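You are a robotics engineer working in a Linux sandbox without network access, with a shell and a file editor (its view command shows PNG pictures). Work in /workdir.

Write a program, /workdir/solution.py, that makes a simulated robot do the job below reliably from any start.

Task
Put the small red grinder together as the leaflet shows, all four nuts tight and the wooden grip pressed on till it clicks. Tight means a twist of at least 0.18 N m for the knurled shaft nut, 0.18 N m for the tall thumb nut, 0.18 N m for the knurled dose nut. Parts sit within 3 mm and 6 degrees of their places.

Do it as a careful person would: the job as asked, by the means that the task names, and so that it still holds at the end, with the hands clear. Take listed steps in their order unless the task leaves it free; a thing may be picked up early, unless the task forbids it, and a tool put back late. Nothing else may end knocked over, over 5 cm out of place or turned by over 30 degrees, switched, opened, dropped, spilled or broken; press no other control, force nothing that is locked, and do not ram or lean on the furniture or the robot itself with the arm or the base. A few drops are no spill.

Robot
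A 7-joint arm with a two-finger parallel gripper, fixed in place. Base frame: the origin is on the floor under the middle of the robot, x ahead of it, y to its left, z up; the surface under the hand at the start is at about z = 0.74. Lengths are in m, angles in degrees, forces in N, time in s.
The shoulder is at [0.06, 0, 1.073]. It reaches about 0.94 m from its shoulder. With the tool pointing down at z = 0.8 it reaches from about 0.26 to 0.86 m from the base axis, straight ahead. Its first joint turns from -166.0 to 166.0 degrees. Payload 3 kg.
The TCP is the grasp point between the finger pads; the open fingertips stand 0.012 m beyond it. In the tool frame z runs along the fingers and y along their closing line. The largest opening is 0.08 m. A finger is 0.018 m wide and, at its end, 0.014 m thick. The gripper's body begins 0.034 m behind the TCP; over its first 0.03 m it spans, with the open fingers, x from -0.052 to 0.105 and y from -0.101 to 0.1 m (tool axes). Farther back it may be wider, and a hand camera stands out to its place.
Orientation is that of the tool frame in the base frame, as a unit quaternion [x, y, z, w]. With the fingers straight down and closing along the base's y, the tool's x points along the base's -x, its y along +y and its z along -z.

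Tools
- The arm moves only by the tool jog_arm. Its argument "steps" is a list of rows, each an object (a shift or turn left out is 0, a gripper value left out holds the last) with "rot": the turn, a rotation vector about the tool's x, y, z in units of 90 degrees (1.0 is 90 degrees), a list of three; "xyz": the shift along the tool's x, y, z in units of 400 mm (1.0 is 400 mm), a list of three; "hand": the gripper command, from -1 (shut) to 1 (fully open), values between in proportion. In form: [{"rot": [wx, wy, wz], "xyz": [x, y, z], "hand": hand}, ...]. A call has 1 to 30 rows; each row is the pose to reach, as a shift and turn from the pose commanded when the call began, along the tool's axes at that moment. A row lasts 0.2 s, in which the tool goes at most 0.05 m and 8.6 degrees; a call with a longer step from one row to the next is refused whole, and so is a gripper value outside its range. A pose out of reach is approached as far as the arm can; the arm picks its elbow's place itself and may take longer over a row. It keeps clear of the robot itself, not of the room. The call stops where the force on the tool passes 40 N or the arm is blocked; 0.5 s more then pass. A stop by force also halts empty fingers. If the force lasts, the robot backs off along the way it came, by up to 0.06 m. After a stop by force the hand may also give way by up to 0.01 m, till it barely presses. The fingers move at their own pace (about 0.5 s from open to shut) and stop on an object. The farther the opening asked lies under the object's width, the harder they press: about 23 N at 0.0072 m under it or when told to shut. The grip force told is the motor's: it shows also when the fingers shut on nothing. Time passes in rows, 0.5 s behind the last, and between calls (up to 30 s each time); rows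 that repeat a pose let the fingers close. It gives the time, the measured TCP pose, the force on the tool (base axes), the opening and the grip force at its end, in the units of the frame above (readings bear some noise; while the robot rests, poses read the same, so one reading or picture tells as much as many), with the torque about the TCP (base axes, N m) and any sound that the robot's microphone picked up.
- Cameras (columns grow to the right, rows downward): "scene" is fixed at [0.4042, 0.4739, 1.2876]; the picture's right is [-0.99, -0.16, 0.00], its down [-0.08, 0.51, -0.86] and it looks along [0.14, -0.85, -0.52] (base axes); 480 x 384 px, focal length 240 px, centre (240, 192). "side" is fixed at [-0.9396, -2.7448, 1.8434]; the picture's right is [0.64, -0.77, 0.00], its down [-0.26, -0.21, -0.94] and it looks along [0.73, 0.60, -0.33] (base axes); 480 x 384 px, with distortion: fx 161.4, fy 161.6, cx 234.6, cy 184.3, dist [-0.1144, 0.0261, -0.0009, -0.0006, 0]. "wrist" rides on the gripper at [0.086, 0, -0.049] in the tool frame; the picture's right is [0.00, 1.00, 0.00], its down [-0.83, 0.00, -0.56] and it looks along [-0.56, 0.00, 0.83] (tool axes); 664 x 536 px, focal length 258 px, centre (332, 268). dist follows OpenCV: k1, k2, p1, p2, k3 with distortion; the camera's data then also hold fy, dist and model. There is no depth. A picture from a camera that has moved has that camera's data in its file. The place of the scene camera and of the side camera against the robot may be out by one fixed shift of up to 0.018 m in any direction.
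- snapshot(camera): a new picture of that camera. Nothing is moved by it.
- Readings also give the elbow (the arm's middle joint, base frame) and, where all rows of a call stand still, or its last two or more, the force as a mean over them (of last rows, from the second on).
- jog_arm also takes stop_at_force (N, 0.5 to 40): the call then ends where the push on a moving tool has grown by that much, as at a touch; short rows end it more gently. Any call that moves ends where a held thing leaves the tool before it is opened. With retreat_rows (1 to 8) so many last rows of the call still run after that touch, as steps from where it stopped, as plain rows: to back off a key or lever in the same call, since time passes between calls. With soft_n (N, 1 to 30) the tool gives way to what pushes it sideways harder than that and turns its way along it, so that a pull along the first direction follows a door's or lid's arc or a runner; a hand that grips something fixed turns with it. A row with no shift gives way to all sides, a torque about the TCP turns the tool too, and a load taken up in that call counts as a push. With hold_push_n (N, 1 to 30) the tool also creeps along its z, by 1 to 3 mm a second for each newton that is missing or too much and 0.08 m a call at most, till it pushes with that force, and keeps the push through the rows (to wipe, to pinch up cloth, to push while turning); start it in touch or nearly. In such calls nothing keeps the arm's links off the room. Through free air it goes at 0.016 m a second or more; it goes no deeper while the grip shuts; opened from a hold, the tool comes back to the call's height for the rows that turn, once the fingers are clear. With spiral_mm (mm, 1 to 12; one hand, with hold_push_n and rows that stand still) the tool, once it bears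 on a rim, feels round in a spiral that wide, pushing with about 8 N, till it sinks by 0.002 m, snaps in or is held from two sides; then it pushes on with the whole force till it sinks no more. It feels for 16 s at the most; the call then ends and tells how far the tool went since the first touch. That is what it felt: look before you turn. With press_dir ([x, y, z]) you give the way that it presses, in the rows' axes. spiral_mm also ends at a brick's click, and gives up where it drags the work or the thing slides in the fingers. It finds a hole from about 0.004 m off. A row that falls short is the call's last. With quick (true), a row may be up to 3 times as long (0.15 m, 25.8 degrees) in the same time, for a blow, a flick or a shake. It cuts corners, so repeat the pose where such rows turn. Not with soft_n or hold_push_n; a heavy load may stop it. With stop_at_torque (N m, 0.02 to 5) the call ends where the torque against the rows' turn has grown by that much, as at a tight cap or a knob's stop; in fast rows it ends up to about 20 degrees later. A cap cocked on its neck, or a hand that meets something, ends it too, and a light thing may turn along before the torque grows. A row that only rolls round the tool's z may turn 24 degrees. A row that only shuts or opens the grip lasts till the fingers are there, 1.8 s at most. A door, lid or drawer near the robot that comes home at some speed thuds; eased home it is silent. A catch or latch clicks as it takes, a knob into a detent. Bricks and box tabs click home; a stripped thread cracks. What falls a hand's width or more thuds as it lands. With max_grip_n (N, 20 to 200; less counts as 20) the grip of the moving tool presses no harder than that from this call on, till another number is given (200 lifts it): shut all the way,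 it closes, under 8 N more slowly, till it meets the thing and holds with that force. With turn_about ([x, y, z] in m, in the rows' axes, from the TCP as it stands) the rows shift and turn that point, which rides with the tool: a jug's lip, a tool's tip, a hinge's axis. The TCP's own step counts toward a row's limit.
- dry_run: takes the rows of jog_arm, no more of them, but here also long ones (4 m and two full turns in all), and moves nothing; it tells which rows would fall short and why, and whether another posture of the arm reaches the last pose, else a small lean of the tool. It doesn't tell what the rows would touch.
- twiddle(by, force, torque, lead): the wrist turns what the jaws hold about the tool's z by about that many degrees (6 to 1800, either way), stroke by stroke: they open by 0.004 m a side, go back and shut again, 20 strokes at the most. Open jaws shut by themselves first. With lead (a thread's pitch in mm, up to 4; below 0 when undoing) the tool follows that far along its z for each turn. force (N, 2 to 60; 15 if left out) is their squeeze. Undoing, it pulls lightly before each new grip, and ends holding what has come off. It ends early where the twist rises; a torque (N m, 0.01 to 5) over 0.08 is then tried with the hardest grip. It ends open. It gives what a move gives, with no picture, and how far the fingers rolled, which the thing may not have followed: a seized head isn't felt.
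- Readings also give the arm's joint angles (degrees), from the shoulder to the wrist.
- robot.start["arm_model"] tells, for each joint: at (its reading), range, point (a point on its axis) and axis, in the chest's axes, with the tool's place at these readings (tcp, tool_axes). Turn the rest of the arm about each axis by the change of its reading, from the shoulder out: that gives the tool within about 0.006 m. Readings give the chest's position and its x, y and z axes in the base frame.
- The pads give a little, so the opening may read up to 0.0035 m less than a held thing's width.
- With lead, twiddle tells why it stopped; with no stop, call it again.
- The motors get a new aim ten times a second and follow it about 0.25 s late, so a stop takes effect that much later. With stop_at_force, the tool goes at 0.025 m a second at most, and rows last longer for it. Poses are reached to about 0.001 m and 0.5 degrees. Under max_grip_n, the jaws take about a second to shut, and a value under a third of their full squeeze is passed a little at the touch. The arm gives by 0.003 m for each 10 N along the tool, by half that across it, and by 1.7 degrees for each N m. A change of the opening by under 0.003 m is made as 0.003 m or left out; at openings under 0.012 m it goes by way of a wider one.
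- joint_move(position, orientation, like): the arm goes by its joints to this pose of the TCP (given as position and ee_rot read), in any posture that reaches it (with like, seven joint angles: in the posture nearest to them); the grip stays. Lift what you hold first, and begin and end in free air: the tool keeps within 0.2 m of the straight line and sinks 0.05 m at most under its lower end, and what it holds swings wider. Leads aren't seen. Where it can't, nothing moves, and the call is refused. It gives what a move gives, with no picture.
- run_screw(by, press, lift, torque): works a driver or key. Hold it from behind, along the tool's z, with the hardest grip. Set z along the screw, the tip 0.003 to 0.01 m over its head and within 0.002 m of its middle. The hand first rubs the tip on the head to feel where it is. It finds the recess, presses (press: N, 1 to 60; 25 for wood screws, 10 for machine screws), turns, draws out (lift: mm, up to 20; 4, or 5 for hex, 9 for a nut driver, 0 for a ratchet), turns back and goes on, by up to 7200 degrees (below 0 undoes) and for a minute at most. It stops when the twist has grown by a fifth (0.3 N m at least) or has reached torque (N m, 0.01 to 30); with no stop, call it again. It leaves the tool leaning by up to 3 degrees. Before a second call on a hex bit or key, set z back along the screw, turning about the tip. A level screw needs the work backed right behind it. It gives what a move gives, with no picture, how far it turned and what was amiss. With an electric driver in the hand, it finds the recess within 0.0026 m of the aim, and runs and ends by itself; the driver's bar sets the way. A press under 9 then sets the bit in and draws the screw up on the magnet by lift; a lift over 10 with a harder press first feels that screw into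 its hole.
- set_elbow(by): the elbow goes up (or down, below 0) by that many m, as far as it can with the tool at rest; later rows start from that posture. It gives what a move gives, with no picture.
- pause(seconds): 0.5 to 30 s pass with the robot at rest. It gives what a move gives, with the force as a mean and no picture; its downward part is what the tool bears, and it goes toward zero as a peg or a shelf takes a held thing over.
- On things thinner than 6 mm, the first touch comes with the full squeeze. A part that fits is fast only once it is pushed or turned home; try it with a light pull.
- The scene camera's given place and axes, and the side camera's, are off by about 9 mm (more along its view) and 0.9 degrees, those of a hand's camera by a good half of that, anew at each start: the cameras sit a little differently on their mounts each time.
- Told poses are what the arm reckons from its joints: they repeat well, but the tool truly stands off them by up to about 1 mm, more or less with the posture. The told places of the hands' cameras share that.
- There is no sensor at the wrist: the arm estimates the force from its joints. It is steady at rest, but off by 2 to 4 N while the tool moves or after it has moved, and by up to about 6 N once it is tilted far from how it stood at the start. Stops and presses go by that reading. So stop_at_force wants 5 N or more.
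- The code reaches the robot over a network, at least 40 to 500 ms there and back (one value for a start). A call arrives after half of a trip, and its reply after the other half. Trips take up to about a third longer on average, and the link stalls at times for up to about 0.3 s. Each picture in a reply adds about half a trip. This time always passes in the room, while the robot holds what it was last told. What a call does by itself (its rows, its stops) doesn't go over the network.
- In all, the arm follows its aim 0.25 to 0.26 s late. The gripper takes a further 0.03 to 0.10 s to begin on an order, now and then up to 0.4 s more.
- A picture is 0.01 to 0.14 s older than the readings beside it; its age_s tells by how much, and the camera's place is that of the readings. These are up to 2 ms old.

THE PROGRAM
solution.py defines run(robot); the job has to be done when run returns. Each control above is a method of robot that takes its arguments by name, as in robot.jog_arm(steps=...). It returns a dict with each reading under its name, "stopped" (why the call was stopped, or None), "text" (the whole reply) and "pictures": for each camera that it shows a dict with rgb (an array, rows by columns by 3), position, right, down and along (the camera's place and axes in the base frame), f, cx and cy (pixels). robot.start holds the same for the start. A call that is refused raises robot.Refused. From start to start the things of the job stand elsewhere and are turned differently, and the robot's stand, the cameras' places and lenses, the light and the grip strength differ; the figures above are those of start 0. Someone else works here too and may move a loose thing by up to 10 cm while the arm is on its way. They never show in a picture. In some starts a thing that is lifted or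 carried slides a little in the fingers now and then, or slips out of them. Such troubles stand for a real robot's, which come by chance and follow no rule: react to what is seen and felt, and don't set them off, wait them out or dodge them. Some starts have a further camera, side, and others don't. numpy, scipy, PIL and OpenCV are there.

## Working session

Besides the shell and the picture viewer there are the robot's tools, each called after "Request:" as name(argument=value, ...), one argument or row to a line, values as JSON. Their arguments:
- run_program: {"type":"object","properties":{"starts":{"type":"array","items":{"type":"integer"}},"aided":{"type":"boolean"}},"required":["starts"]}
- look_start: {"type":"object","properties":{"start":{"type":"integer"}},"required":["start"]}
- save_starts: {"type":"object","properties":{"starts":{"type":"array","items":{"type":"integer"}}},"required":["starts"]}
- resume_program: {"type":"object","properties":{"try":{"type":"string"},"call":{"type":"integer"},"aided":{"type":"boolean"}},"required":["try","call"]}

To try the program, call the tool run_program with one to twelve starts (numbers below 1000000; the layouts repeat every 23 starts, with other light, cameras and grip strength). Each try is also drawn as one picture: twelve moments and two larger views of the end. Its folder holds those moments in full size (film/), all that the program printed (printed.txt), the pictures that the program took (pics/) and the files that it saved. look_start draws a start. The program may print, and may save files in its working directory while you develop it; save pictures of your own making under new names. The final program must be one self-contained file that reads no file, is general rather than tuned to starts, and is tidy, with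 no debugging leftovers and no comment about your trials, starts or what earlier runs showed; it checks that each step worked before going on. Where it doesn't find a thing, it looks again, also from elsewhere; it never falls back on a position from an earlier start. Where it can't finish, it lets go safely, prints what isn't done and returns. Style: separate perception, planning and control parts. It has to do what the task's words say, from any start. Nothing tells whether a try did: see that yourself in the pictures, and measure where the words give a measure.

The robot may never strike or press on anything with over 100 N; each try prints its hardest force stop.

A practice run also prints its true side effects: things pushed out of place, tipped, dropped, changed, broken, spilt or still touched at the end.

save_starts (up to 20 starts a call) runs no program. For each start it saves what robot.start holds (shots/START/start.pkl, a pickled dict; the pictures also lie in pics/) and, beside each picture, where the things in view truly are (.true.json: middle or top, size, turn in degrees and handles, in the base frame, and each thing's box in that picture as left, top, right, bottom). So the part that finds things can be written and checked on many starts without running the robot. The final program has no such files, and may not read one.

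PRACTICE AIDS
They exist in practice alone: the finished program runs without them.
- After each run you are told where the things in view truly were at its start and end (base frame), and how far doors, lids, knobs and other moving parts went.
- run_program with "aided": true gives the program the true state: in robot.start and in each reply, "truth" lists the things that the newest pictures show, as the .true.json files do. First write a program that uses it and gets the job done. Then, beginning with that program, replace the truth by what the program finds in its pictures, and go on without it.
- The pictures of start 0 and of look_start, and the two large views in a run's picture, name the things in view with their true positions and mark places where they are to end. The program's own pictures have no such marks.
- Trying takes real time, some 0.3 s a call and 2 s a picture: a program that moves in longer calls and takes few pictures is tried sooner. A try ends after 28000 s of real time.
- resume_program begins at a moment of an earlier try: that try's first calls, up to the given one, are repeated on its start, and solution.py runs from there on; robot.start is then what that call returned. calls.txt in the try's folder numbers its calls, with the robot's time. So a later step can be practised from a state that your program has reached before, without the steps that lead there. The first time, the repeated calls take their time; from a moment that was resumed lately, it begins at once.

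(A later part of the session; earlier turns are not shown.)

```bash
cd /workdir && cat src/c_view.py src/d_find.py
```

```text
# ======================================================================================
# Perception
# ======================================================================================

class Mount:
    """Where the wrist camera sits: as told against the tool, and how far the truth is from that."""

    def __init__(self):
        self.samples = []
        self.told = np.eye(4)
        self.error = np.eye(4)

    def note(self, tool, camera):
        self.samples.append(inverse(tool) @ camera)
        stack = np.array(self.samples)
        self.told = frame(np.median(stack[:, :3, 3], axis=0), Rotation.from_matrix(stack[:, :3, :3]).mean().as_matrix())

    @property
    def true(self):
        return self.told @ self.error


class View:
    """One picture of the wrist camera."""

    def __init__(self, picture, tool, opening, mount):
        self.focal = float(picture["f"])
        self.centre = np.array([picture["cx"], picture["cy"]]) - 0.5
        self.lens = np.array([[self.focal, 0, self.centre[0]], [0, self.focal, self.centre[1]], Z])
        self.rgb = np.ascontiguousarray(picture["rgb"], np.uint8)
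        if picture.get("dist") is not None:
            lens = self.lens @ np.diag([1, picture.get("fy", self.focal) / self.focal, 1])
            self.rgb = cv2.undistort(self.rgb, lens, np.array(picture["dist"], float), None, self.lens)
        left, _, right = np.linalg.svd(np.c_[picture["right"], picture["down"], picture["along"]])
        self.told = frame(picture["position"], left @ right)
        self.opening = opening
        self.mount = mount
        self.tints = {}
        self.masks = {}
        mount.note(tool, self.told)

    @property
    def camera(self):
        return self.told @ self.mount.error

    @property
    def tool(self):
        return self.told @ inverse(self.mount.told)

    def tones(self):
        """The picture on a scale on which grain is about even from dark to light."""
        return cv2.GaussianBlur(np.sqrt(self.rgb.astype(np.float32) + 8), (0, 0), 0.6)

    def grain(self):
        return grain_field(self.tones)

    def from_tool(self):
        """The same picture with the tool's frame for the world."""
        view = copy.copy(self)
        view.told, view.masks = self.mount.told, {}
        return view

    def pixels(self, in_camera):
        return self.focal * in_camera[..., :2] / np.maximum(in_camera[..., 2:], 1e-3) + self.centre

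    def project(self, points):
        return self.pixels(apply(inverse(self.camera), points))

    def paint(self, canvas, shape, pose):
        """Fills the shape's silhouette on the canvas."""
        for solid in shape.solids:
            points = apply(inverse(self.camera) @ pose, solid.hull())
            if points[:, 2].max() > 0.01:
                hull = cv2.convexHull(np.clip(self.pixels(points[points[:, 2] > 0.01]), -4000, 4000).astype(np.float32))
                cv2.fillConvexPoly(canvas, np.round(hull * 8).astype(np.int32), 1, shift=3)
        return canvas

    def clear(self):
        """The pixels that the hand does not cover."""
        in_sight = Shape(HAND.solids[0], *finger_blocks(self.opening, self.opening))
        hand = self.paint(np.zeros(self.rgb.shape[:2], np.uint8), in_sight, self.tool)
        reach = 5 if self.mount.error[:3, 3].any() else 51
        clear = 1 - cv2.dilate(hand, np.ones((reach, reach), np.uint8))
        clear[:3], clear[-3:], clear[:, :3], clear[:, -3:] = 0, 0, 0, 0
        return clear

    def shows(self, pixels):
        return sample(self.clear, pixels, cv2.INTER_NEAREST) > 0

    def uncovered(self, screens):
        """The pixels that neither the hand nor the given (shape, pose) pairs cover."""
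        free = self.clear.copy()
        for shape, pose in screens:
            key = shape, pose.tobytes()
            if key not in self.masks:
                self.masks[key] = np.packbits(self.paint(np.zeros_like(free), shape, pose), axis=1)
            free &= ~np.unpackbits(self.masks[key], axis=1, count=free.shape[1])
        return free

    def tint(self, name, body):
        """How well each pixel has the named colour (0 to 255), judged against that of the table's top."""
        if name not in self.tints:
            logs = np.log(cv2.GaussianBlur(self.rgb.astype(np.float32), (0, 0), 0.7) + 8)
            mix = np.float32([[0, 1, 0], [1, -1, 0], [0, -1, 1]])
            cells = np.mgrid[TOP_LOW[0] + 0.1:TOP_HIGH[0]:0.01, TOP_LOW[1]:TOP_HIGH[1]:0.01, 0:1].reshape(3, -1).T
            pixels = self.project(apply(body, cells))
            pixels = pixels[sample(self.uncovered([(BODY.shape, body)]), pixels, cv2.INTER_NEAREST) > 0]
            table = np.median((sample(logs, pixels) if len(pixels) else logs[0]) @ mix.T, axis=0)
            middle, width = np.float32(TINTS[name])
            off = cv2.transform(logs, np.c_[mix, -table - middle] / width[:, None])
            off = cv2.transform(off * off, np.ones((1, 3)))
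            self.tints[name] = (255 / (1 + off * off * off)).astype(np.uint8)
        return self.tints[name]


def sample(image, pixels, interpolation=cv2.INTER_LINEAR):
    """The image at the given pixel places; 0 outside it."""
    pixels = np.clip(pixels, -9999, 9999).astype(np.float32)
    if pixels.size == 0:
        return np.zeros(pixels.shape[:-1] + image.shape[2:], image.dtype)
    grid = pixels if pixels.ndim == 3 else pixels.reshape(1, -1, 2)
    return cv2.remap(image, grid, None, interpolation).reshape(pixels.shape[:-1] + image.shape[2:])


def screened(points, eye, screens):
    """Which points the (shape, pose) pairs hide from the eye."""
    hidden = np.zeros(len(points), bool)
    for shape, pose in screens:
        local = inverse(pose)
        hidden |= shape.hides(apply(local, points), apply(local, eye))
    return hidden


def visible_outline(view, shape, pose, screens=(), spacing=3.0):
    """The shape's visible edge points in the camera's frame, with their pixels and picture normals."""
    placed = inverse(view.camera) @ pose
    distance = np.linalg.norm(apply(placed, shape.middle))
    points, ways = shape.outline(inverse(placed)[:3, 3], spacing * distance / view.focal)
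    in_camera = apply(placed, points)
    pixels = view.pixels(in_camera)
    ways = view.pixels(apply(placed, points + ways * 1e-4)) - pixels
    keep = view.shows(pixels) & (in_camera[:, 2] > 0.02)
    keep[keep] = ~screened(apply(pose, points[keep]), view.camera[:3, 3], screens)
    return in_camera[keep], pixels[keep], unit(np.c_[-ways[:, 1], ways[:, 0]])[keep]


def edge_offsets(view, pixels, normals, reach):
    """How far along the normals the picture's edges lie from the pixels, and how much to trust each."""
    ticks = np.arange(-reach - 1, reach + 1.01, 0.25)
    across = pixels[:, None] + ticks[:, None] * normals[:, None]
    along = np.c_[-normals[:, 1], normals[:, 0]][:, None]
    profile = sum(sample(view.tones, across + side * along, cv2.INTER_CUBIC) for side in (-1, 0, 1)) / 3
    slope = np.linalg.norm(profile[:, 4:] - profile[:, :-4], axis=2)
    ticks = ticks[3:-3]
    before, here, after = slope[:, :-2], slope[:, 1:-1], slope[:, 2:]
    merit = np.where((here >= before) & (here > after), np.minimum(here, 3), 0) * np.exp(-(ticks / reach) ** 2)
    best = np.arange(len(pixels)), merit.argmax(axis=1)
    bend = before[best] - 2 * here[best] + after[best] - 1e-9
    offsets = ticks[best[1]] + 0.25 * np.clip(0.5 * (before[best] - after[best]) / bend, -1, 1)
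    return offsets, np.clip((here[best] - 0.2) / 0.6, 0, 1) * (merit[best] > 0)


def fit(shape, pose, views, spread, reaches=(4, 2.5, 1.5), screens=(), axes=(np.eye(3),) * 2, mount_spread=None):
    """Moves the pose till the shape's edges lie on those of the views.

    spread is the doubt about the three shifts and three turns along the two sets of axes; 0 holds one fast.
    With mount_spread the camera's mount is fitted as well.
    """
    spread = np.r_[spread, np.zeros(6) if mount_spread is None else mount_spread]
    moved = np.zeros(12)
    for reach in reaches:
        slopes, offsets, trust = [], [], []
        for view in views:
            points, pixels, normals = visible_outline(view, shape, pose, screens)
            if not len(points):
                continue
            pull = view.focal / points[:, 2:] * np.c_[normals, -(normals * points[:, :2]).sum(axis=1) / points[:, 2]]
            world_pull = pull @ view.camera[:3, :3].T
            lever = apply(view.camera, points) - pose[:3, 3]
            slopes.append(np.c_[world_pull @ axes[0], np.cross(lever, world_pull) @ axes[1], -pull, -np.cross(points, pull)])
            offset, weight = edge_offsets(view, pixels, normals, reach)
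            offsets.append(offset)
            trust.append(weight)
        if not slopes:
            break
        slopes, offsets, trust = np.vstack(slopes) * spread, np.concatenate(offsets), np.concatenate(trust)
        step = np.zeros(12)
        for width in (0.8, 0.6, 0.45, 0.3, 0.25, 0.25):
            weighted = slopes.T * trust / (1 + ((offsets - slopes @ step) / (width * reach)) ** 2)
            step = np.linalg.solve(weighted @ slopes + np.eye(12), weighted @ offsets - moved)
        moved += step
        step *= spread
        pose = nudged(pose, np.r_[axes[0] @ step[:3], axes[1] @ step[3:6]])
        if mount_spread is not None:
            views[0].mount.error = views[0].mount.error @ frame(step[6:9], turn(step[9:]))
    return pose


def grain_field(tones):
    """Edge directions as doubled-angle vectors whose length saturates with contrast."""
    dx, dy = cv2.Sobel(tones, cv2.CV_32F, 1, 0, scale=0.125), cv2.Sobel(tones, cv2.CV_32F, 0, 1, scale=0.125)
    add = np.ones((1, 3), np.float32)
    xx, yy, xy = cv2.transform(dx * dx, add), cv2.transform(dy * dy, add), cv2.transform(dx * dy, add)
    return np.dstack([xx - yy, 2 * xy]) / (xx + yy + 0.3 ** 2)[..., None]


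def doubled(normals):
    return np.stack([normals[..., 0] ** 2 - normals[..., 1] ** 2, 2 * normals[..., 0] * normals[..., 1]], axis=-1)


class Chart:
    """A level grid of cells, onto which pictures are laid flat."""

    def __init__(self, pose, low, high, cell):
        self.pose = pose @ frame((low[0], low[1], 0))
        self.cell = cell
        self.size = tuple(int((top - bottom) / cell) + 1 for bottom, top in zip(low, high))

    def place(self, column, row):
        return apply(self.pose, np.stack([column, row, 0 * row], axis=-1) * self.cell)

    def window(self, middle, reach):
        """The part of the chart about a point, and the slices of its cells."""
        middle = apply(inverse(self.pose), middle)[:2]
        low = np.clip((middle - reach) // self.cell, 0, np.array(self.size) - 8).astype(int)
        high = np.clip((middle + reach) // self.cell, low + 8, self.size).astype(int)
        return (Chart(self.pose, low * self.cell, (high - 0.5) * self.cell, self.cell),
                (slice(low[1], high[1]), slice(low[0], high[0])))

    def lay(self, view, image, height):
        """The image as it would lie on the plane at that height over the chart."""
        placed = inverse(view.camera) @ shifted(self.pose, height * Z)
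        plane = np.c_[placed[:3, :2] * self.cell, placed[:3, 3]]
        flat = cv2.warpPerspective(image, view.lens @ plane, self.size, flags=cv2.INTER_LINEAR | cv2.WARP_INVERSE_MAP)
        flat[plane[2, 0] * np.arange(self.size[0]) + plane[2, 1] * np.arange(self.size[1])[:, None] < -plane[2, 2]] = 0
        return flat

    def ring_score(self, view, radius, height):
        """For each cell, how much of a circle of that radius and height shows around it."""
        grain = grain_field(self.lay(view, view.tones, height)) * self.lay(view, view.clear, height)[..., None]
        reach = int(radius / self.cell) + 3
        rows, columns = np.mgrid[-reach:reach + 1, -reach:reach + 1]
        band = np.exp(-(np.hypot(rows, columns) - radius / self.cell) ** 2)
        kernel = band / band.sum() * np.exp(2j * np.arctan2(rows, columns))
        return sum(cv2.filter2D(layer, -1, np.float32(weights), borderType=cv2.BORDER_CONSTANT)
                   for layer, weights in zip(cv2.split(grain), (kernel.real, kernel.imag)))

    def peaks(self, score, count, apart):
        """The places of the best scores that lie so far apart and come near the very best."""
        score, least = score.copy(), 0.35 * score.max()
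        for _ in range(count):
            _, best, _, (column, row) = cv2.minMaxLoc(score)
            if best <= least:
                return
            cv2.circle(score, (column, row), int(apart / self.cell), -9, -1)
            yield self.place(column, row)


def support(shape, pose, view, screens=(), spacing=3.0):
    """How well the picture bears out each visible edge point of the shape, from -1 to 1."""
    _, pixels, normals = visible_outline(view, shape, pose, screens, spacing)
    return (sample(view.grain, pixels) * doubled(normals)).sum(axis=1)


def find_body(view):
    """The grinder's pose, if the view shows its round top and the doser beside it."""
    chart = Chart(frame(TABLE * Z), (-0.4, -0.9), (0.9, 0.9), 2 * MM)
    best, found = 0.4, None
    for place in chart.peaks(chart.ring_score(view, 66.8 * MM, 145 * MM), 4, 20 * MM):
        guesses = np.array([frame(place, turn(Z * yaw * DEG)) for yaw in range(0, 360, 3)])
        scores = sweep(BODY.shape, guesses, [view], 6 * MM)
        pose = fit(BODY.shape, guesses[scores.argmax()], [view], np.r_[6 * MM, 6 * MM, 5 * MM, 0, 0, 3 * DEG],
                   (5, 4, 3, 2, 1.5))
        edges = support(BODY.shape, pose, view)
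        if edges.sum() / (len(edges) + 60) > best:
            best, found = edges.sum() / (len(edges) + 60), pose
    return found


def find_easels(body, views):
    """The two easels behind the grinder: the leaflet's faces it, the other is seen from behind."""
    found = []
    for place, yaw in (((-200, 340, 0), 0), ((-420, -120, 0), 180)):
        pose = body @ frame(np.array(place) * MM, turn(Z * yaw * DEG))
        for shift, count, swing in ((9 * MM, 8, 2 * DEG), (3 * MM, 4, 0.5 * DEG)):
            guesses = neighbours(pose, shift, count, np.arange(-6, 7) * swing)
            pose = guesses[sweep(EASEL.shape, guesses, views, shift, [(BODY.shape, body)]).argmax()]
        found.append(Thing(EASEL, pose))
    return found


def neighbours(pose, step, count, yaws):
    """The pose shifted over a level grid and turned about the upright through its origin."""
    ticks = np.arange(-count, count + 1) * step
    poses = np.array([frame(pose[:3, 3], turn(Z * yaw) @ pose[:3, :3]) for yaw in yaws]).repeat(len(ticks) ** 2, axis=0)
    poses[:, :2, 3] += np.tile(list(itertools.product(ticks, ticks)), (len(yaws), 1))
    return poses


def sweep(shape, poses, views, blur, screens=(), eye=10 * Z):
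    """How well the views bear out the shape's outline, as it shows from the eye, at each of many like poses."""
    middle = poses[len(poses) // 2]
    points, ways = shape.outline(apply(inverse(middle), eye), max(shape.span / 8, 2.5 * MM))
    points, ways = np.float32(np.c_[points, np.ones(len(points))].T), np.float32(ways.T)
    scores = np.zeros(len(poses))
    for view in views:
        onto = np.float32(view.lens @ (inverse(view.camera) @ poses)[:, :3])
        u, v, depth = (onto @ points).transpose(1, 0, 2)
        du, dv, deeper = (onto[..., :3] @ ways).transpose(1, 0, 2)
        u, v = u / np.maximum(depth, 1e-3), v / np.maximum(depth, 1e-3)
        du, dv = du - u * deeper, dv - v * deeper
        distance = np.linalg.norm(apply(middle, shape.middle) - view.camera[:3, 3])
        grain = cv2.GaussianBlur(view.grain * view.uncovered(screens)[..., None], (0, 0),
                                 0.5 * blur * view.focal / distance)
        grain = sample(grain, np.dstack([u, v]))
        match = (grain[..., 0] * (dv * dv - du * du) - grain[..., 1] * 2 * du * dv) / (du * du + dv * dv + 1e-9)
        scores += (match * (depth > 0)).mean(axis=1)
    return scores


class Search:
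    """Looks for things on a part of the table in a set of views."""

    def __init__(self, body, views, low=TOP_LOW, high=TOP_HIGH):
        self.body = body
        self.views = views
        self.chart = Chart(body, low, high, 1.6 * MM)

    def promise(self, kind, rest, known):
        """For each cell, how much it looks like the place of such a thing at that rest."""
        masks = [(thing.shape, thing.pose) for thing in known
                 if thing.kind.tint == kind.tint or thing.shape.high[2] > 40 * MM]
        height = apply(rest, kind.shape.middle)[2]
        first, second = np.zeros((2,) + self.chart.size[::-1], np.float32)
        for view in self.views:
            chart, cells = self.chart.window(view.camera[:3, 3] + 0.2 * view.camera[:3, 2], 0.27)
            tint = chart.lay(view, view.tint(kind.tint, self.body) * view.uncovered(masks), height) / np.float32(255)
            score = blurred(tint, 0.45 * kind.shape.span / chart.cell)
            rings = [chart.ring_score(view, radius, z) for radius, z in top_circles(kind, rest) if score.max() > 0.1]
            if rings:
                score *= 0.15 + np.mean(rings, axis=0)
            second[cells] = np.maximum(second[cells], np.minimum(first[cells], score))
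            first[cells] = np.maximum(first[cells], score)
        return first + second

    def best_views(self, shape, pose, screens):
        """The views that show the most of the shape, and from the nearest."""
        points = apply(pose, shape.skin(shape.span / 2))
        merits = []
        for view in self.views:
            seen = view.shows(view.project(points))
            seen[seen] = ~screened(points[seen], view.camera[:3, 3], screens)
            merits.append(seen.mean() ** 3 / np.linalg.norm(view.camera[:3, 3] - points.mean(axis=0)) ** 2)
        return [self.views[index] for index in np.argsort(merits)[::-1][:3] if merits[index] > 0.3 * max(merits) > 0]

    def examine(self, kind, rest, place, known):
        """Fits the thing about a place; gives its score and pose."""
        shape = kind.shape
        screens = [(thing.shape, thing.pose) for thing in known if thing.shape.high[2] > 25 * MM]
        views = self.best_views(shape, frame(place) @ rest, screens)
        if not views:
            return 0.0, None
        lying = abs(rest[2, 2]) < 0.7
        folds = 1 if lying else kind.folds
        step = max(shape.span / 14, 1.5 * MM) * (1.4 if lying else 1)
        yaws = np.arange(0, 360 / folds, 10 if lying else 6) * DEG if folds else [0]
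        beneath = [thing.shape.solids[0].bounds()[1][2] for thing in known if thing.shape.high[2] < 25 * MM
                   and thing.shape.distance(apply(inverse(thing.pose), place + MM * Z)) < 6 * MM]
        guesses = np.vstack([neighbours(frame(place + lift * Z), step, 4, yaws) @ rest
                             for lift in [0] + [share * max(beneath) for share in (0.5, 1) if beneath]])
        pose = guesses[sweep(shape, guesses, views, step).argmax()]
        pose = settle(kind, pose, views, screens, step, (3, 2.5, 2, 1.5))
        if any(overlap(shape, pose, thing) > 0.4 for thing in known):
            return 0.0, None
        return likeness(kind, pose, views, self.body, screens), pose

    def find(self, kind, known, tilts):
        """The score and pose of the best match of that kind apart from the known things."""
        best = 0.0, None
        for tilt in tilts:
            rest = kind.resting(tilt)
            for place in self.chart.peaks(self.promise(kind, rest, known), 4, 0.7 * kind.shape.span):
                match = self.examine(kind, rest, place, known)
                best = max(best, match, key=lambda entry: entry[0])
                if match[0] > 0.7:
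                    break
        return best


def settle(kind, pose, views, screens, doubt, reaches):
    """Fits a thing that rests on the table; one that rolls may lie at any slope."""
    lying = abs(pose[2, 2]) < 0.7
    spread = np.r_[doubt, doubt, (3 if kind.rolls else 0.7) * MM, (6 if lying else 0.7) * DEG,
                   (0 if lying else 0.7) * DEG, (5 if lying or kind.folds else 0) * DEG]
    return fit(kind.shape, pose, views, spread, reaches, screens, [turn(Z * (heading(pose[:3, 2]) + np.pi / 2))] * 2)


def facing(pose, views, screens):
    """The housing's pose, turned by half a turn if the red arrow on its shoulder shows that it faces the other way."""
    votes = 0.0
    for view, side in itertools.product(views, (1, -1)):
        points = apply(pose, side * 31 * MM * level(np.radians([0, 22, -22])).T + 34.3 * MM * Z)
        pixels = view.project(points)
        if view.shows(pixels).all() and not screened(points, view.camera[:3, 3], [(HOUSING.shape, pose), *screens]).any():
            redness = np.log(sample(view.rgb, pixels) + 8.0) @ [1, -1, 0]
            votes += side * (redness[0] - redness[1:].max() - 0.19)
    return pose @ frame(rotation=turn(Z * np.pi * (votes < -0.1)))


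def blurred(image, width):
    shrink = max(1, int(width / 4))
    small = cv2.resize(image, None, fx=1 / shrink, fy=1 / shrink, interpolation=cv2.INTER_AREA)
    return cv2.resize(cv2.GaussianBlur(small, (0, 0), width / shrink, borderType=cv2.BORDER_CONSTANT), image.shape[::-1])


def top_circles(kind, rest):
    """The radii and heights of the level circles that show from above at that rest."""
    if abs(rest[2, 2]) < 0.9:
        return []
    end = int(rest[2, 2] > 0)
    circles = [(radii[end], solid.z[end]) for solid in kind.shape.solids
               if isinstance(solid, Round) and not solid.at.any() and "bt"[end] in solid.rims
               for radii in (solid.radius, solid.bore) if radii[end] > 0]
    return [(radius, apply(rest, z * Z)[2]) for radius, z in circles]


def overlap(shape, pose, thing):
    """The share of the shape's surface that lies within the thing or on its surface."""
    if np.linalg.norm(apply(pose, shape.middle) - thing.middle) > shape.span + thing.shape.span:
        return 0.0
    return np.mean(thing.shape.distance(apply(inverse(thing.pose) @ pose, shape.skin(shape.span / 5))) < 0.7 * MM)


def likeness(kind, pose, views, body, screens=()):
    """How well edges, colour and texture in the views bear out such a thing at that pose; about 1 at best."""
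    edges, inside, outside, texture = [], [], [], []
    for view in views:
        edges.append(support(kind.shape, pose, view, screens))
        tint = view.tint(kind.tint, body) / np.float32(255)
        silhouette = view.paint(np.zeros_like(view.clear), kind.shape, pose)
        free = view.uncovered(screens) > 0
        inside.append(tint[(silhouette > 0) & free])
        outside.append(tint[(cv2.dilate(silhouette, np.ones((7, 7))) > silhouette) & free])
        lines = np.zeros_like(silhouette)
        lines[tuple(np.round(visible_outline(view, kind.shape, pose, (), 1.0)[1]).astype(int).T[::-1])] = 1
        texture.append(np.linalg.norm(view.grain[(silhouette > cv2.dilate(lines, np.ones((3, 3)))) & free], axis=1))
    edge, inside, outside, texture = (np.concatenate(values).sum() / (len(np.concatenate(values)) + 5)
                                      for values in (edges, inside, outside, texture))
    score = edge * (1 + 0.5 * (inside - outside)) * min(1.0, inside / 0.45)
    return score * np.interp(texture, *kind.texture)
```

```bash
cd /workdir && cat src/d_know.py src/e_chain.py src/g_arm.py
```

```text
class Group:
    """Things that are fitted to the pictures as one, given in the frame of the first."""

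    def __init__(self, things):
        self.members = [(thing.shape, inverse(things[0].pose) @ thing.pose) for thing in things]
        self.middle = apply(inverse(things[0].pose), things[-1].middle)

    def outline(self, eye, step):
        found = []
        for member in self.members:
            shape, pose = member
            points, ways = shape.outline(apply(inverse(pose), eye), step)
            points = apply(pose, points)
            seen = ~screened(points, eye, [other for other in self.members if other is not member])
            found.append((points[seen], ways[seen] @ pose[:3, :3].T))
        return tuple(map(np.vstack, zip(*found)))


def mean_support(shape, pose, views, screens=()):
    edges = np.concatenate([support(shape, pose, view, screens) for view in views])
    return edges.sum() / (len(edges) + 10)


class Imprint:
    """The edges that one picture shows of a thing, which are followed more surely than those of its drawing."""

    def __init__(self, kind, pose, view):
        shape, back = kind.shape, inverse(pose) @ view.camera
        self.middle, self.span = shape.middle, shape.span
        found = [(*visible_outline(view, shape, pose, spacing=2), 2.5, 0.4)]
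        if kind is not GLASS:
            skin = shape.skin(max(shape.span / 24, 0.7 * MM))
            points = apply(inverse(back), skin[~shape.hides(skin, back[:3, 3])])
            pixels = view.pixels(points)
            grain = sample(view.grain, pixels)
            marks = np.flatnonzero(view.shows(pixels) & (np.linalg.norm(grain, axis=1) > 0.7))
            marks = marks[::1 + len(marks) // 400]
            normals = level(np.arctan2(grain[marks, 1], grain[marks, 0]) / 2)[:2].T
            found.append((points[marks], pixels[marks], normals, 1.0, 0.75))
        edges = []
        for points, pixels, normals, reach, least in found:
            shifts = edge_offsets(view, pixels, normals, reach)[0][:, None] * normals
            shown = (sample(view.grain, pixels + shifts) * doubled(normals)).sum(axis=1) > least
            points[:, :2] += shifts * points[:, 2:] / view.focal
            edges.append((apply(back, points[shown]), (normals[shown, ::-1] * [1, -1]) @ back[:3, :2].T))
        self.edges = tuple(map(np.vstack, zip(*edges)))

    def outline(self, eye, step):
        return self.edges


class Load(Thing):
    """A thing in the fingers, with its pose in the tool's frame. It is first seen just as it has been gripped."""

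    def __init__(self, kind, pose, view):
        super().__init__(kind, pose)
        views = [view.from_tool()]
        ray = unit((self.middle - views[0].camera[:3, 3]) * [1, 0, 1])
        spread = np.r_[0.15 * MM, 0.4 * MM, MM, 0.2 * DEG, 0.2 * DEG, 2 * DEG * bool(kind.folds)]
        self.move(fit(self.shape, self.spun(self.shape, views), views, spread, (4, 3, 2.5, 2),
                      axes=(np.array([ray, Y, np.cross(ray, Y)]).T, pose[:3, :3])))
        self.imprint = Imprint(kind, self.pose, views[0])
        self.opening = view.opening

    def spun(self, shape, views):
        """Its pose, turned about its own axis as far as the views show."""
        spins = np.arange(-18, 19, 1.5) * DEG if self.kind.folds else np.zeros(1)
        poses = np.array([self.pose @ frame(rotation=turn(Z * spin)) for spin in spins])
        return poses[np.argmax(sweep(shape, poses, views, 0.8 * MM, eye=views[0].camera[:3, 3]) - np.abs(spins) / 10)]

    def track(self, view):
        """Follows it if it has slid along the pads or turned between them; gives how well it shows."""
        views, pad = [view.from_tool()], frame(PAD_MIDDLE * Z)
        slides = np.array(list(itertools.product(np.arange(-6, 7, 1.5) * MM, np.arange(-10, 11) * MM, np.arange(-30, 31, 3) * DEG)))
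        slid = np.array([pad @ frame((x, 0, z), turn(Y * swing)) for x, z, swing in slides]) @ inverse(pad) @ self.pose
        scores = sweep(self.imprint, slid, views, 0.8 * MM) - np.abs(slides) @ [10, 3, 0.2]
        spread = np.r_[MM, 0.3 * MM, 1.5 * MM, 0.5 * DEG, 1.5 * DEG, (2 if self.kind.folds else 0.5) * DEG]
        best = mean_support(self.imprint, self.pose, views) + 0.08, self.pose
        for guess in (self.pose, self.spun(self.imprint, views), slid[scores.argmax()]):
            pose = fit(self.imprint, guess, views, spread, (2.5, 2, 1.5, 1.5), axes=(np.eye(3), np.c_[X, Y, guess[:3, 2]]))
            sideways = abs((apply(pose, self.shape.middle) - self.middle)[0])
            best = max(best, (mean_support(self.imprint, pose, views) - 20 * sideways, pose), key=lambda entry: entry[0])
        self.move(best[1])
        return best[0]


class Bench:
    """What is known of the things on the table."""

    def __init__(self, body):
        self.body = Thing(BODY, body)
        self.things = [self.body]
        self.surveyed = False
        self.fitted = {}
        self.missing = list(INVENTORY)
        self.decoys = []

    def loose(self, kind):
        return [thing for thing in self.things if thing.loose and thing.kind is kind]

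    def screens(self, thing=None):
        return [(other.shape, other.pose) for other in self.things if other is not thing and other.high[2] > TABLE + 25 * MM]

    def calibrate(self, views):
        """Finds how the camera sits on the hand, and with that the grinder's pose, from views all round it."""
        pose = frame(np.r_[self.body.pose[:2, 3], TABLE], self.body.pose[:3, :3])
        self.body.move(fit(BODY.shape, pose, views, np.r_[8 * MM, 8 * MM, 0, 0, 0, 2 * DEG], (10, 8, 6, 4, 3, 2, 1.5, 1.2),
                           mount_spread=np.r_[[5 * MM] * 3, [0.5 * DEG] * 3]))
        return mean_support(BODY.shape, self.body.pose, views)

    def search(self, views, least, about=None):
        """Looks for the missing things, all over the table or about a point."""
        low, high = TOP_LOW, TOP_HIGH
        if about is not None:
            middle = apply(inverse(self.body.pose), about)[:2]
            low, high = np.clip([middle - 0.2, middle + 0.2], TOP_LOW, TOP_HIGH)
        search = Search(self.body.pose, views, low, high)
        for kind in sorted(self.missing, key=INVENTORY.index):
            known = self.things + [decoy for decoy in self.decoys if decoy.kind is kind and least < 0.5]
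            score, pose = search.find(kind, known, (0, 85, 180)[:1 + kind.rolls + (kind.rolls > kind.reversible)])
            if score >= least:
                self.missing.remove(kind)
                self.things.append(Thing(kind, pose, loose=bool(kind.holds)))

    def lose(self, thing):
        self.things.remove(thing)
        self.missing.append(thing.kind)
        self.decoys.append(thing)

    def confirm(self, thing, views):
        """Measures a loose thing anew; tells whether it is there, or None if the views do not show its place."""
        screens, points = self.screens(thing), thing.points()
        views = [view for view in views if np.mean(view.shows(view.project(points))
                                                   & ~screened(points, view.camera[:3, 3], screens)) > 0.6]
        if not views:
            return None
        if thing.low[2] > TABLE + 14 * MM and BODY.shape.distance(apply(inverse(self.body.pose), thing.middle)) < 0.12:
            there = self.inspect(thing, views, 0)
        else:
            pose = settle(thing.kind, thing.pose, views, screens, 2 * MM, (5, 4, 3, 2, 1.5))
            there = bool(likeness(thing.kind, pose, views, self.body.pose, screens) >= 0.3)
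            thing.move(pose if there else thing.pose)
        if there and thing.kind is HOUSING:
            thing.move(facing(thing.pose, views, screens))
        return there

    def review(self, views, about):
        """Checks the loose things near a point and follows those that have moved; tells whether none has."""
        near = [thing for thing in self.things if thing.loose and np.linalg.norm(thing.middle - about) < 0.16 + thing.shape.span]
        gone = [thing for thing in near if self.confirm(thing, views) is False]
        for thing in gone:
            self.lose(thing)
        if gone:
            self.search(views, 0.5, about)
        return not gone

    def sighted_body(self, views, screens):
        """The grinder's pose as these views show it, which takes up the arm's small errors in this posture."""
        return fit(Group([self.body, *self.fitted.values()]), self.body.pose, views, np.r_[[MM] * 3, [0.15 * DEG] * 3],
                   (4, 3, 2, 1.5), screens)

    def inspect(self, part, views, rise):
        """Measures a part that should be on the grinder, or up to so far above; tells whether it shows there."""
        kind = part.kind
        seen = self.sighted_body(views, [(part.shape, part.pose)]) @ inverse(self.body.pose)
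        screens = [(thing.shape, seen @ thing.pose) for thing in (self.body, *self.fitted.values())
                   if thing.kind is not GLASS and thing is not part]
        spread = np.r_[1.5 * MM, 1.5 * MM, 1.5 * MM, 2 * DEG, 2 * DEG, 4 * DEG * bool(kind.folds)]
        found = []
        for lift in np.arange(0, rise + 5 * MM, 5 * MM):
            pose = fit(part.shape, shifted(seen @ part.pose, lift * Z), views, spread, (6, 5, 4, 3, 2, 1.5), screens)
            found.append((mean_support(part.shape, pose, views, screens), pose))
            if found[-1][0] > 0.5:
                break
        score, pose = max(found, key=lambda entry: entry[0])
        part.move(inverse(seen) @ pose)
        return bool(score > 0.33)


# ======================================================================================
# Planning
# ======================================================================================

class Chain:
    """The arm's kinematics, for many postures at once."""

    def __init__(self, start):
        model = start["arm_model"]
        chest = frame(start["chest position"], np.array(start["chest axes"], float).T)
        self.rest = np.radians(model["at"])
        self.low, self.high = np.radians(model["range"]).T
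        self.middle = (self.low + self.high) / 2
        self.points = apply(chest, model["point"])
        self.axes = unit(np.array(model["axis"]) @ chest[:3, :3].T)
        self.tool = chest @ frame(model["tcp"], Rotation.from_matrix(np.array(model["tool_axes"]).T).as_matrix())
        self.shoulder = self.points[1]
        self.cross = np.array([np.cross(np.eye(3), axis) for axis in self.axes])

    def forward(self, joints):
        """The tool's poses, and the joints' points and axes."""
        rotation, shift = np.tile(np.eye(3), (len(joints), 1, 1)), np.zeros((len(joints), 3))
        points, axes = [], []
        for angle, point, axis, cross in zip((joints - self.rest).T, self.points, self.axes, self.cross):
            points.append(rotation @ point + shift)
            axes.append(rotation @ axis)
            angle = angle[:, None, None]
            rotation = rotation @ (np.eye(3) + np.sin(angle) * cross + (1 - np.cos(angle)) * (cross @ cross))
            shift = points[-1] - rotation @ point
        poses = np.tile(np.eye(4), (len(joints), 1, 1))
        poses[:, :3, :3], poses[:, :3, 3] = rotation, shift
        return poses @ self.tool, np.stack(points, axis=1), np.stack(axes, axis=1)

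    def seeds(self, poses):
        """Elbow-up postures that face the poses and have about their roll."""
        wrists = poses[:, :3, 3] - 0.2 * poses[:, :3, 2] - self.shoulder
        joints = np.tile(np.radians([0.0, 25, 0, 100, 0, 70, 0]), (len(poses), 1))
        joints[:, 0] = np.arctan2(wrists[:, 1], wrists[:, 0])
        relative = self.forward(joints)[0][:, :3, :3].transpose(0, 2, 1) @ poses[:, :3, :3]
        roll = np.arctan2(relative[:, 1, 0] - relative[:, 0, 1], relative[:, 0, 0] + relative[:, 1, 1])
        joints[:, 6] = self.middle[6] + wrap(roll - self.middle[6])
        return joints

    def solve(self, poses, seeds=None):
        """Postures for the poses, and the slack (radians) that each leaves to a limit; below 0 if none."""
        joints = self.seeds(poses) if seeds is None else np.array(np.broadcast_to(seeds, (len(poses), 7)))
        low, high = self.low.copy(), self.high.copy()
        low[3], high[3] = 28 * DEG, 184 * DEG  # where the elbow cannot fold so far, the arm swings it aside
        liked = joints.copy()
        for count in range(30):
            reached, points, axes = self.forward(joints)
            miss = np.c_[poses[:, :3, 3] - reached[:, :3, 3], 0.3 * Rotation.from_matrix(
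                poses[:, :3, :3] @ reached[:, :3, :3].transpose(0, 2, 1)).as_rotvec()]
            slope = np.concatenate([np.cross(axes, reached[:, None, :3, 3] - points), 0.3 * axes], axis=2)
            drift = (liked - joints) * np.array([0, 0, 0.3, 0, 0.1, 0, 0]) * (count < 20)
            square = slope.transpose(0, 2, 1) @ slope + np.eye(6) * (2e-3 if count < 10 else 2e-5)
            wanted = miss - np.einsum("nji,nj->ni", slope, drift)
            step = drift + (slope @ np.linalg.solve(square, wanted[..., None]))[..., 0]
            step /= np.maximum(1, np.abs(step).max(axis=1, keepdims=True) / 0.4)
            joints = np.clip(joints + step, low, high)
        slack = np.minimum(joints - low, high - joints).min(axis=1)
        return joints, np.where(np.linalg.norm(miss, axis=1) < 0.3 * MM, slack, -1.0)

    def ease(self, joints, slack):
        """The slack, less what an elbow that is folded tight takes from it."""
        return np.where(slack >= 0, np.minimum(slack, 163 * DEG - joints[:, 3]), -np.inf)

    def strain(self, joints, slack):
        """The cost of postures that are near a limit."""
        cost = (1.5 * np.maximum(0, 1 - self.ease(joints, slack) / (25 * DEG)) ** 2
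                + 0.3 * joints[:, 4] ** 4 + 0.04 * (joints[:, 6] - self.middle[6]) ** 2)
        return np.where(slack > 1 * DEG, cost, np.inf)

    def links(self, joints):
        """The middles of balls, 50 mm in radius, that hold the forearm and the wrist."""
        _, points, axes = self.forward(joints)
        elbow, wrist, flange = points[:, 3], points[:, 5], points[:, 6] - 0.1 * axes[:, 6]
        forearm = [wrist - back * MM * axes[:, 4] + side * MM * axes[:, 5] for back, side in
                   ((0, -12), (0, 35), (0, 85), (55, 60), (110, 55), (160, 25), (200, 0), (250, 0), (300, 0))]
        return np.stack(forearm + [elbow, flange, (flange + wrist) / 2], axis=1)


# ======================================================================================
# Control
# ======================================================================================

class Setback(Exception):
    """Something went otherwise than planned."""


class Arm:
    """The robot's controls in terms of poses."""

    def __init__(self, robot):
        self.robot = robot
        self.reading = robot.start
        self.aim = self.pose
        self.chain = Chain(robot.start)
        self.mount = Mount()
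        self.sounds = []

    @property
    def pose(self):
        return frame(self.reading["position"], Rotation.from_quat(self.reading["ee_rot"]).as_matrix())

    @property
    def joints(self):
        """The joint angles; of the two sets for the shoulder that give this posture, the usual one."""
        joints = np.radians(self.reading["joint angles"])
        if self.flipped:
            joints[:3] = wrap(joints[0] + np.pi), -joints[1], wrap(joints[2] + np.pi)
        return joints

    @property
    def flipped(self):
        return abs(self.reading["joint angles"][2]) > 100

    @property
    def opening(self):
        return self.reading["opening"]

    def said(self, words):
        return words in self.reading["text"]

    def call(self, control, **arguments):
        try:
            self.reading = getattr(self.robot, control)(**arguments)
        except self.robot.Refused as refusal:
            raise Setback(f"{control} was refused: {refusal}") from refusal
        self.sounds += [self.reading["heard"]] if self.reading.get("heard") else []

    def reckon(self, aim):
        """Keeps track of the commanded pose, which the readings give only with some play."""
        if self.reading["stopped"] or self.said("commanded pose is now the measured"):
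            self.aim = self.pose
        else:
            self.aim = between(aim, self.pose, [0.5 * (apart(aim, self.pose)[0] < 8 * MM)])[0]

    def follow(self, legs, step=35 * MM, **guards):
        """Takes the tool through the poses of each leg, resting between legs; tells whether nothing stopped it."""
        way = [self.aim]
        for leg in legs:
            poses = np.array([way[-1], *leg])
            moves = [apart(first, second) for first, second in zip(poses, poses[1:])]
            rows = np.r_[0, np.cumsum([max(shift / step, swing / (7 * DEG)) + 1e-9 for shift, swing in moves])]
            if rows[-1] * step > 0.05 * MM:
                way += [way[-1]] * 2 * (len(way) > 1)
                for place in np.interp(np.linspace(0, rows[-1], int(rows[-1]) + 2)[1:], rows, np.arange(len(rows))):
                    index = min(int(place), len(leg) - 1)
                    way.append(between(poses[index], poses[index + 1], [place - index])[0])
        for first in range(1, len(way), 30):
            poses = np.array(way[first:first + 30])
            rows = [{"xyz": (move[:3, 3] / 0.4).tolist(), "rot": (turn_vector(move) / (90 * DEG)).tolist()}
                    for move in inverse(self.aim) @ poses]
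            self.call("jog_arm", steps=rows, **guards)
            self.reckon(poses[-1])
            if self.reading["stopped"]:
                return False
        return True

    def raise_elbow(self, joints):
        """Brings the elbow, which drifts sideways as the tool moves, back up to where that posture has it."""
        postures, slack = self.chain.solve(self.aim[None], joints)
        planned, now = self.chain.forward(np.array([postures[0], self.joints]))[1][:, 3]
        if slack[0] > 0 and np.linalg.norm(planned - now) > 60 * MM and planned[2] > now[2] + 5 * MM:
            self.call("set_elbow", by=float(planned[2] - now[2]))
            self.reckon(self.aim)

    def take_posture(self, joints):
        self.call("joint_move", position=self.reading["position"], orientation=self.reading["ee_rot"],
                  like=np.degrees(joints).tolist())
        self.aim = self.pose

    def feel(self, goal, force=6.0, step=4 * MM):
        """Moves slowly and straight toward the goal till something is in the way; tells whether it got there.

        The force is only estimated, so a touch counts once it has been felt twice.
        """
        left = apart(self.pose, goal)[0]
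        while not self.follow([[goal]], step, stop_at_force=force):
            before, left = left, apart(self.pose, goal)[0]
            if not 3 * MM < left < before - 2.5 * MM:
                break
        return apart(self.pose, goal)[0] < 2 * MM

    def search_hole(self, force):
        """Presses down and feels round in a spiral."""
        self.call("jog_arm", steps=[{}] * 3, hold_push_n=force, spiral_mm=4, press_dir=(-self.aim[2, :3]).tolist())
        self.aim = self.pose

    def twiddle(self, angle):
        """Turns a nut along its thread; tells whether it came to be tight."""
        self.call("twiddle", by=angle, force=20, torque=0.3, lead=np.sign(angle) * PITCH / MM)
        self.aim = self.pose
        return self.said("torque asked for")

    def spread(self, opening):
        self.call("jog_arm", steps=[{"hand": float(np.clip(opening / (40 * MM) - 1, -1, 1))}])

    def look(self):
        self.call("pause", seconds=0.5)
        self.reckon(self.aim)
        return View(self.robot.snapshot(camera="wrist")["pictures"]["wrist"], self.pose, self.opening, self.mount)
```

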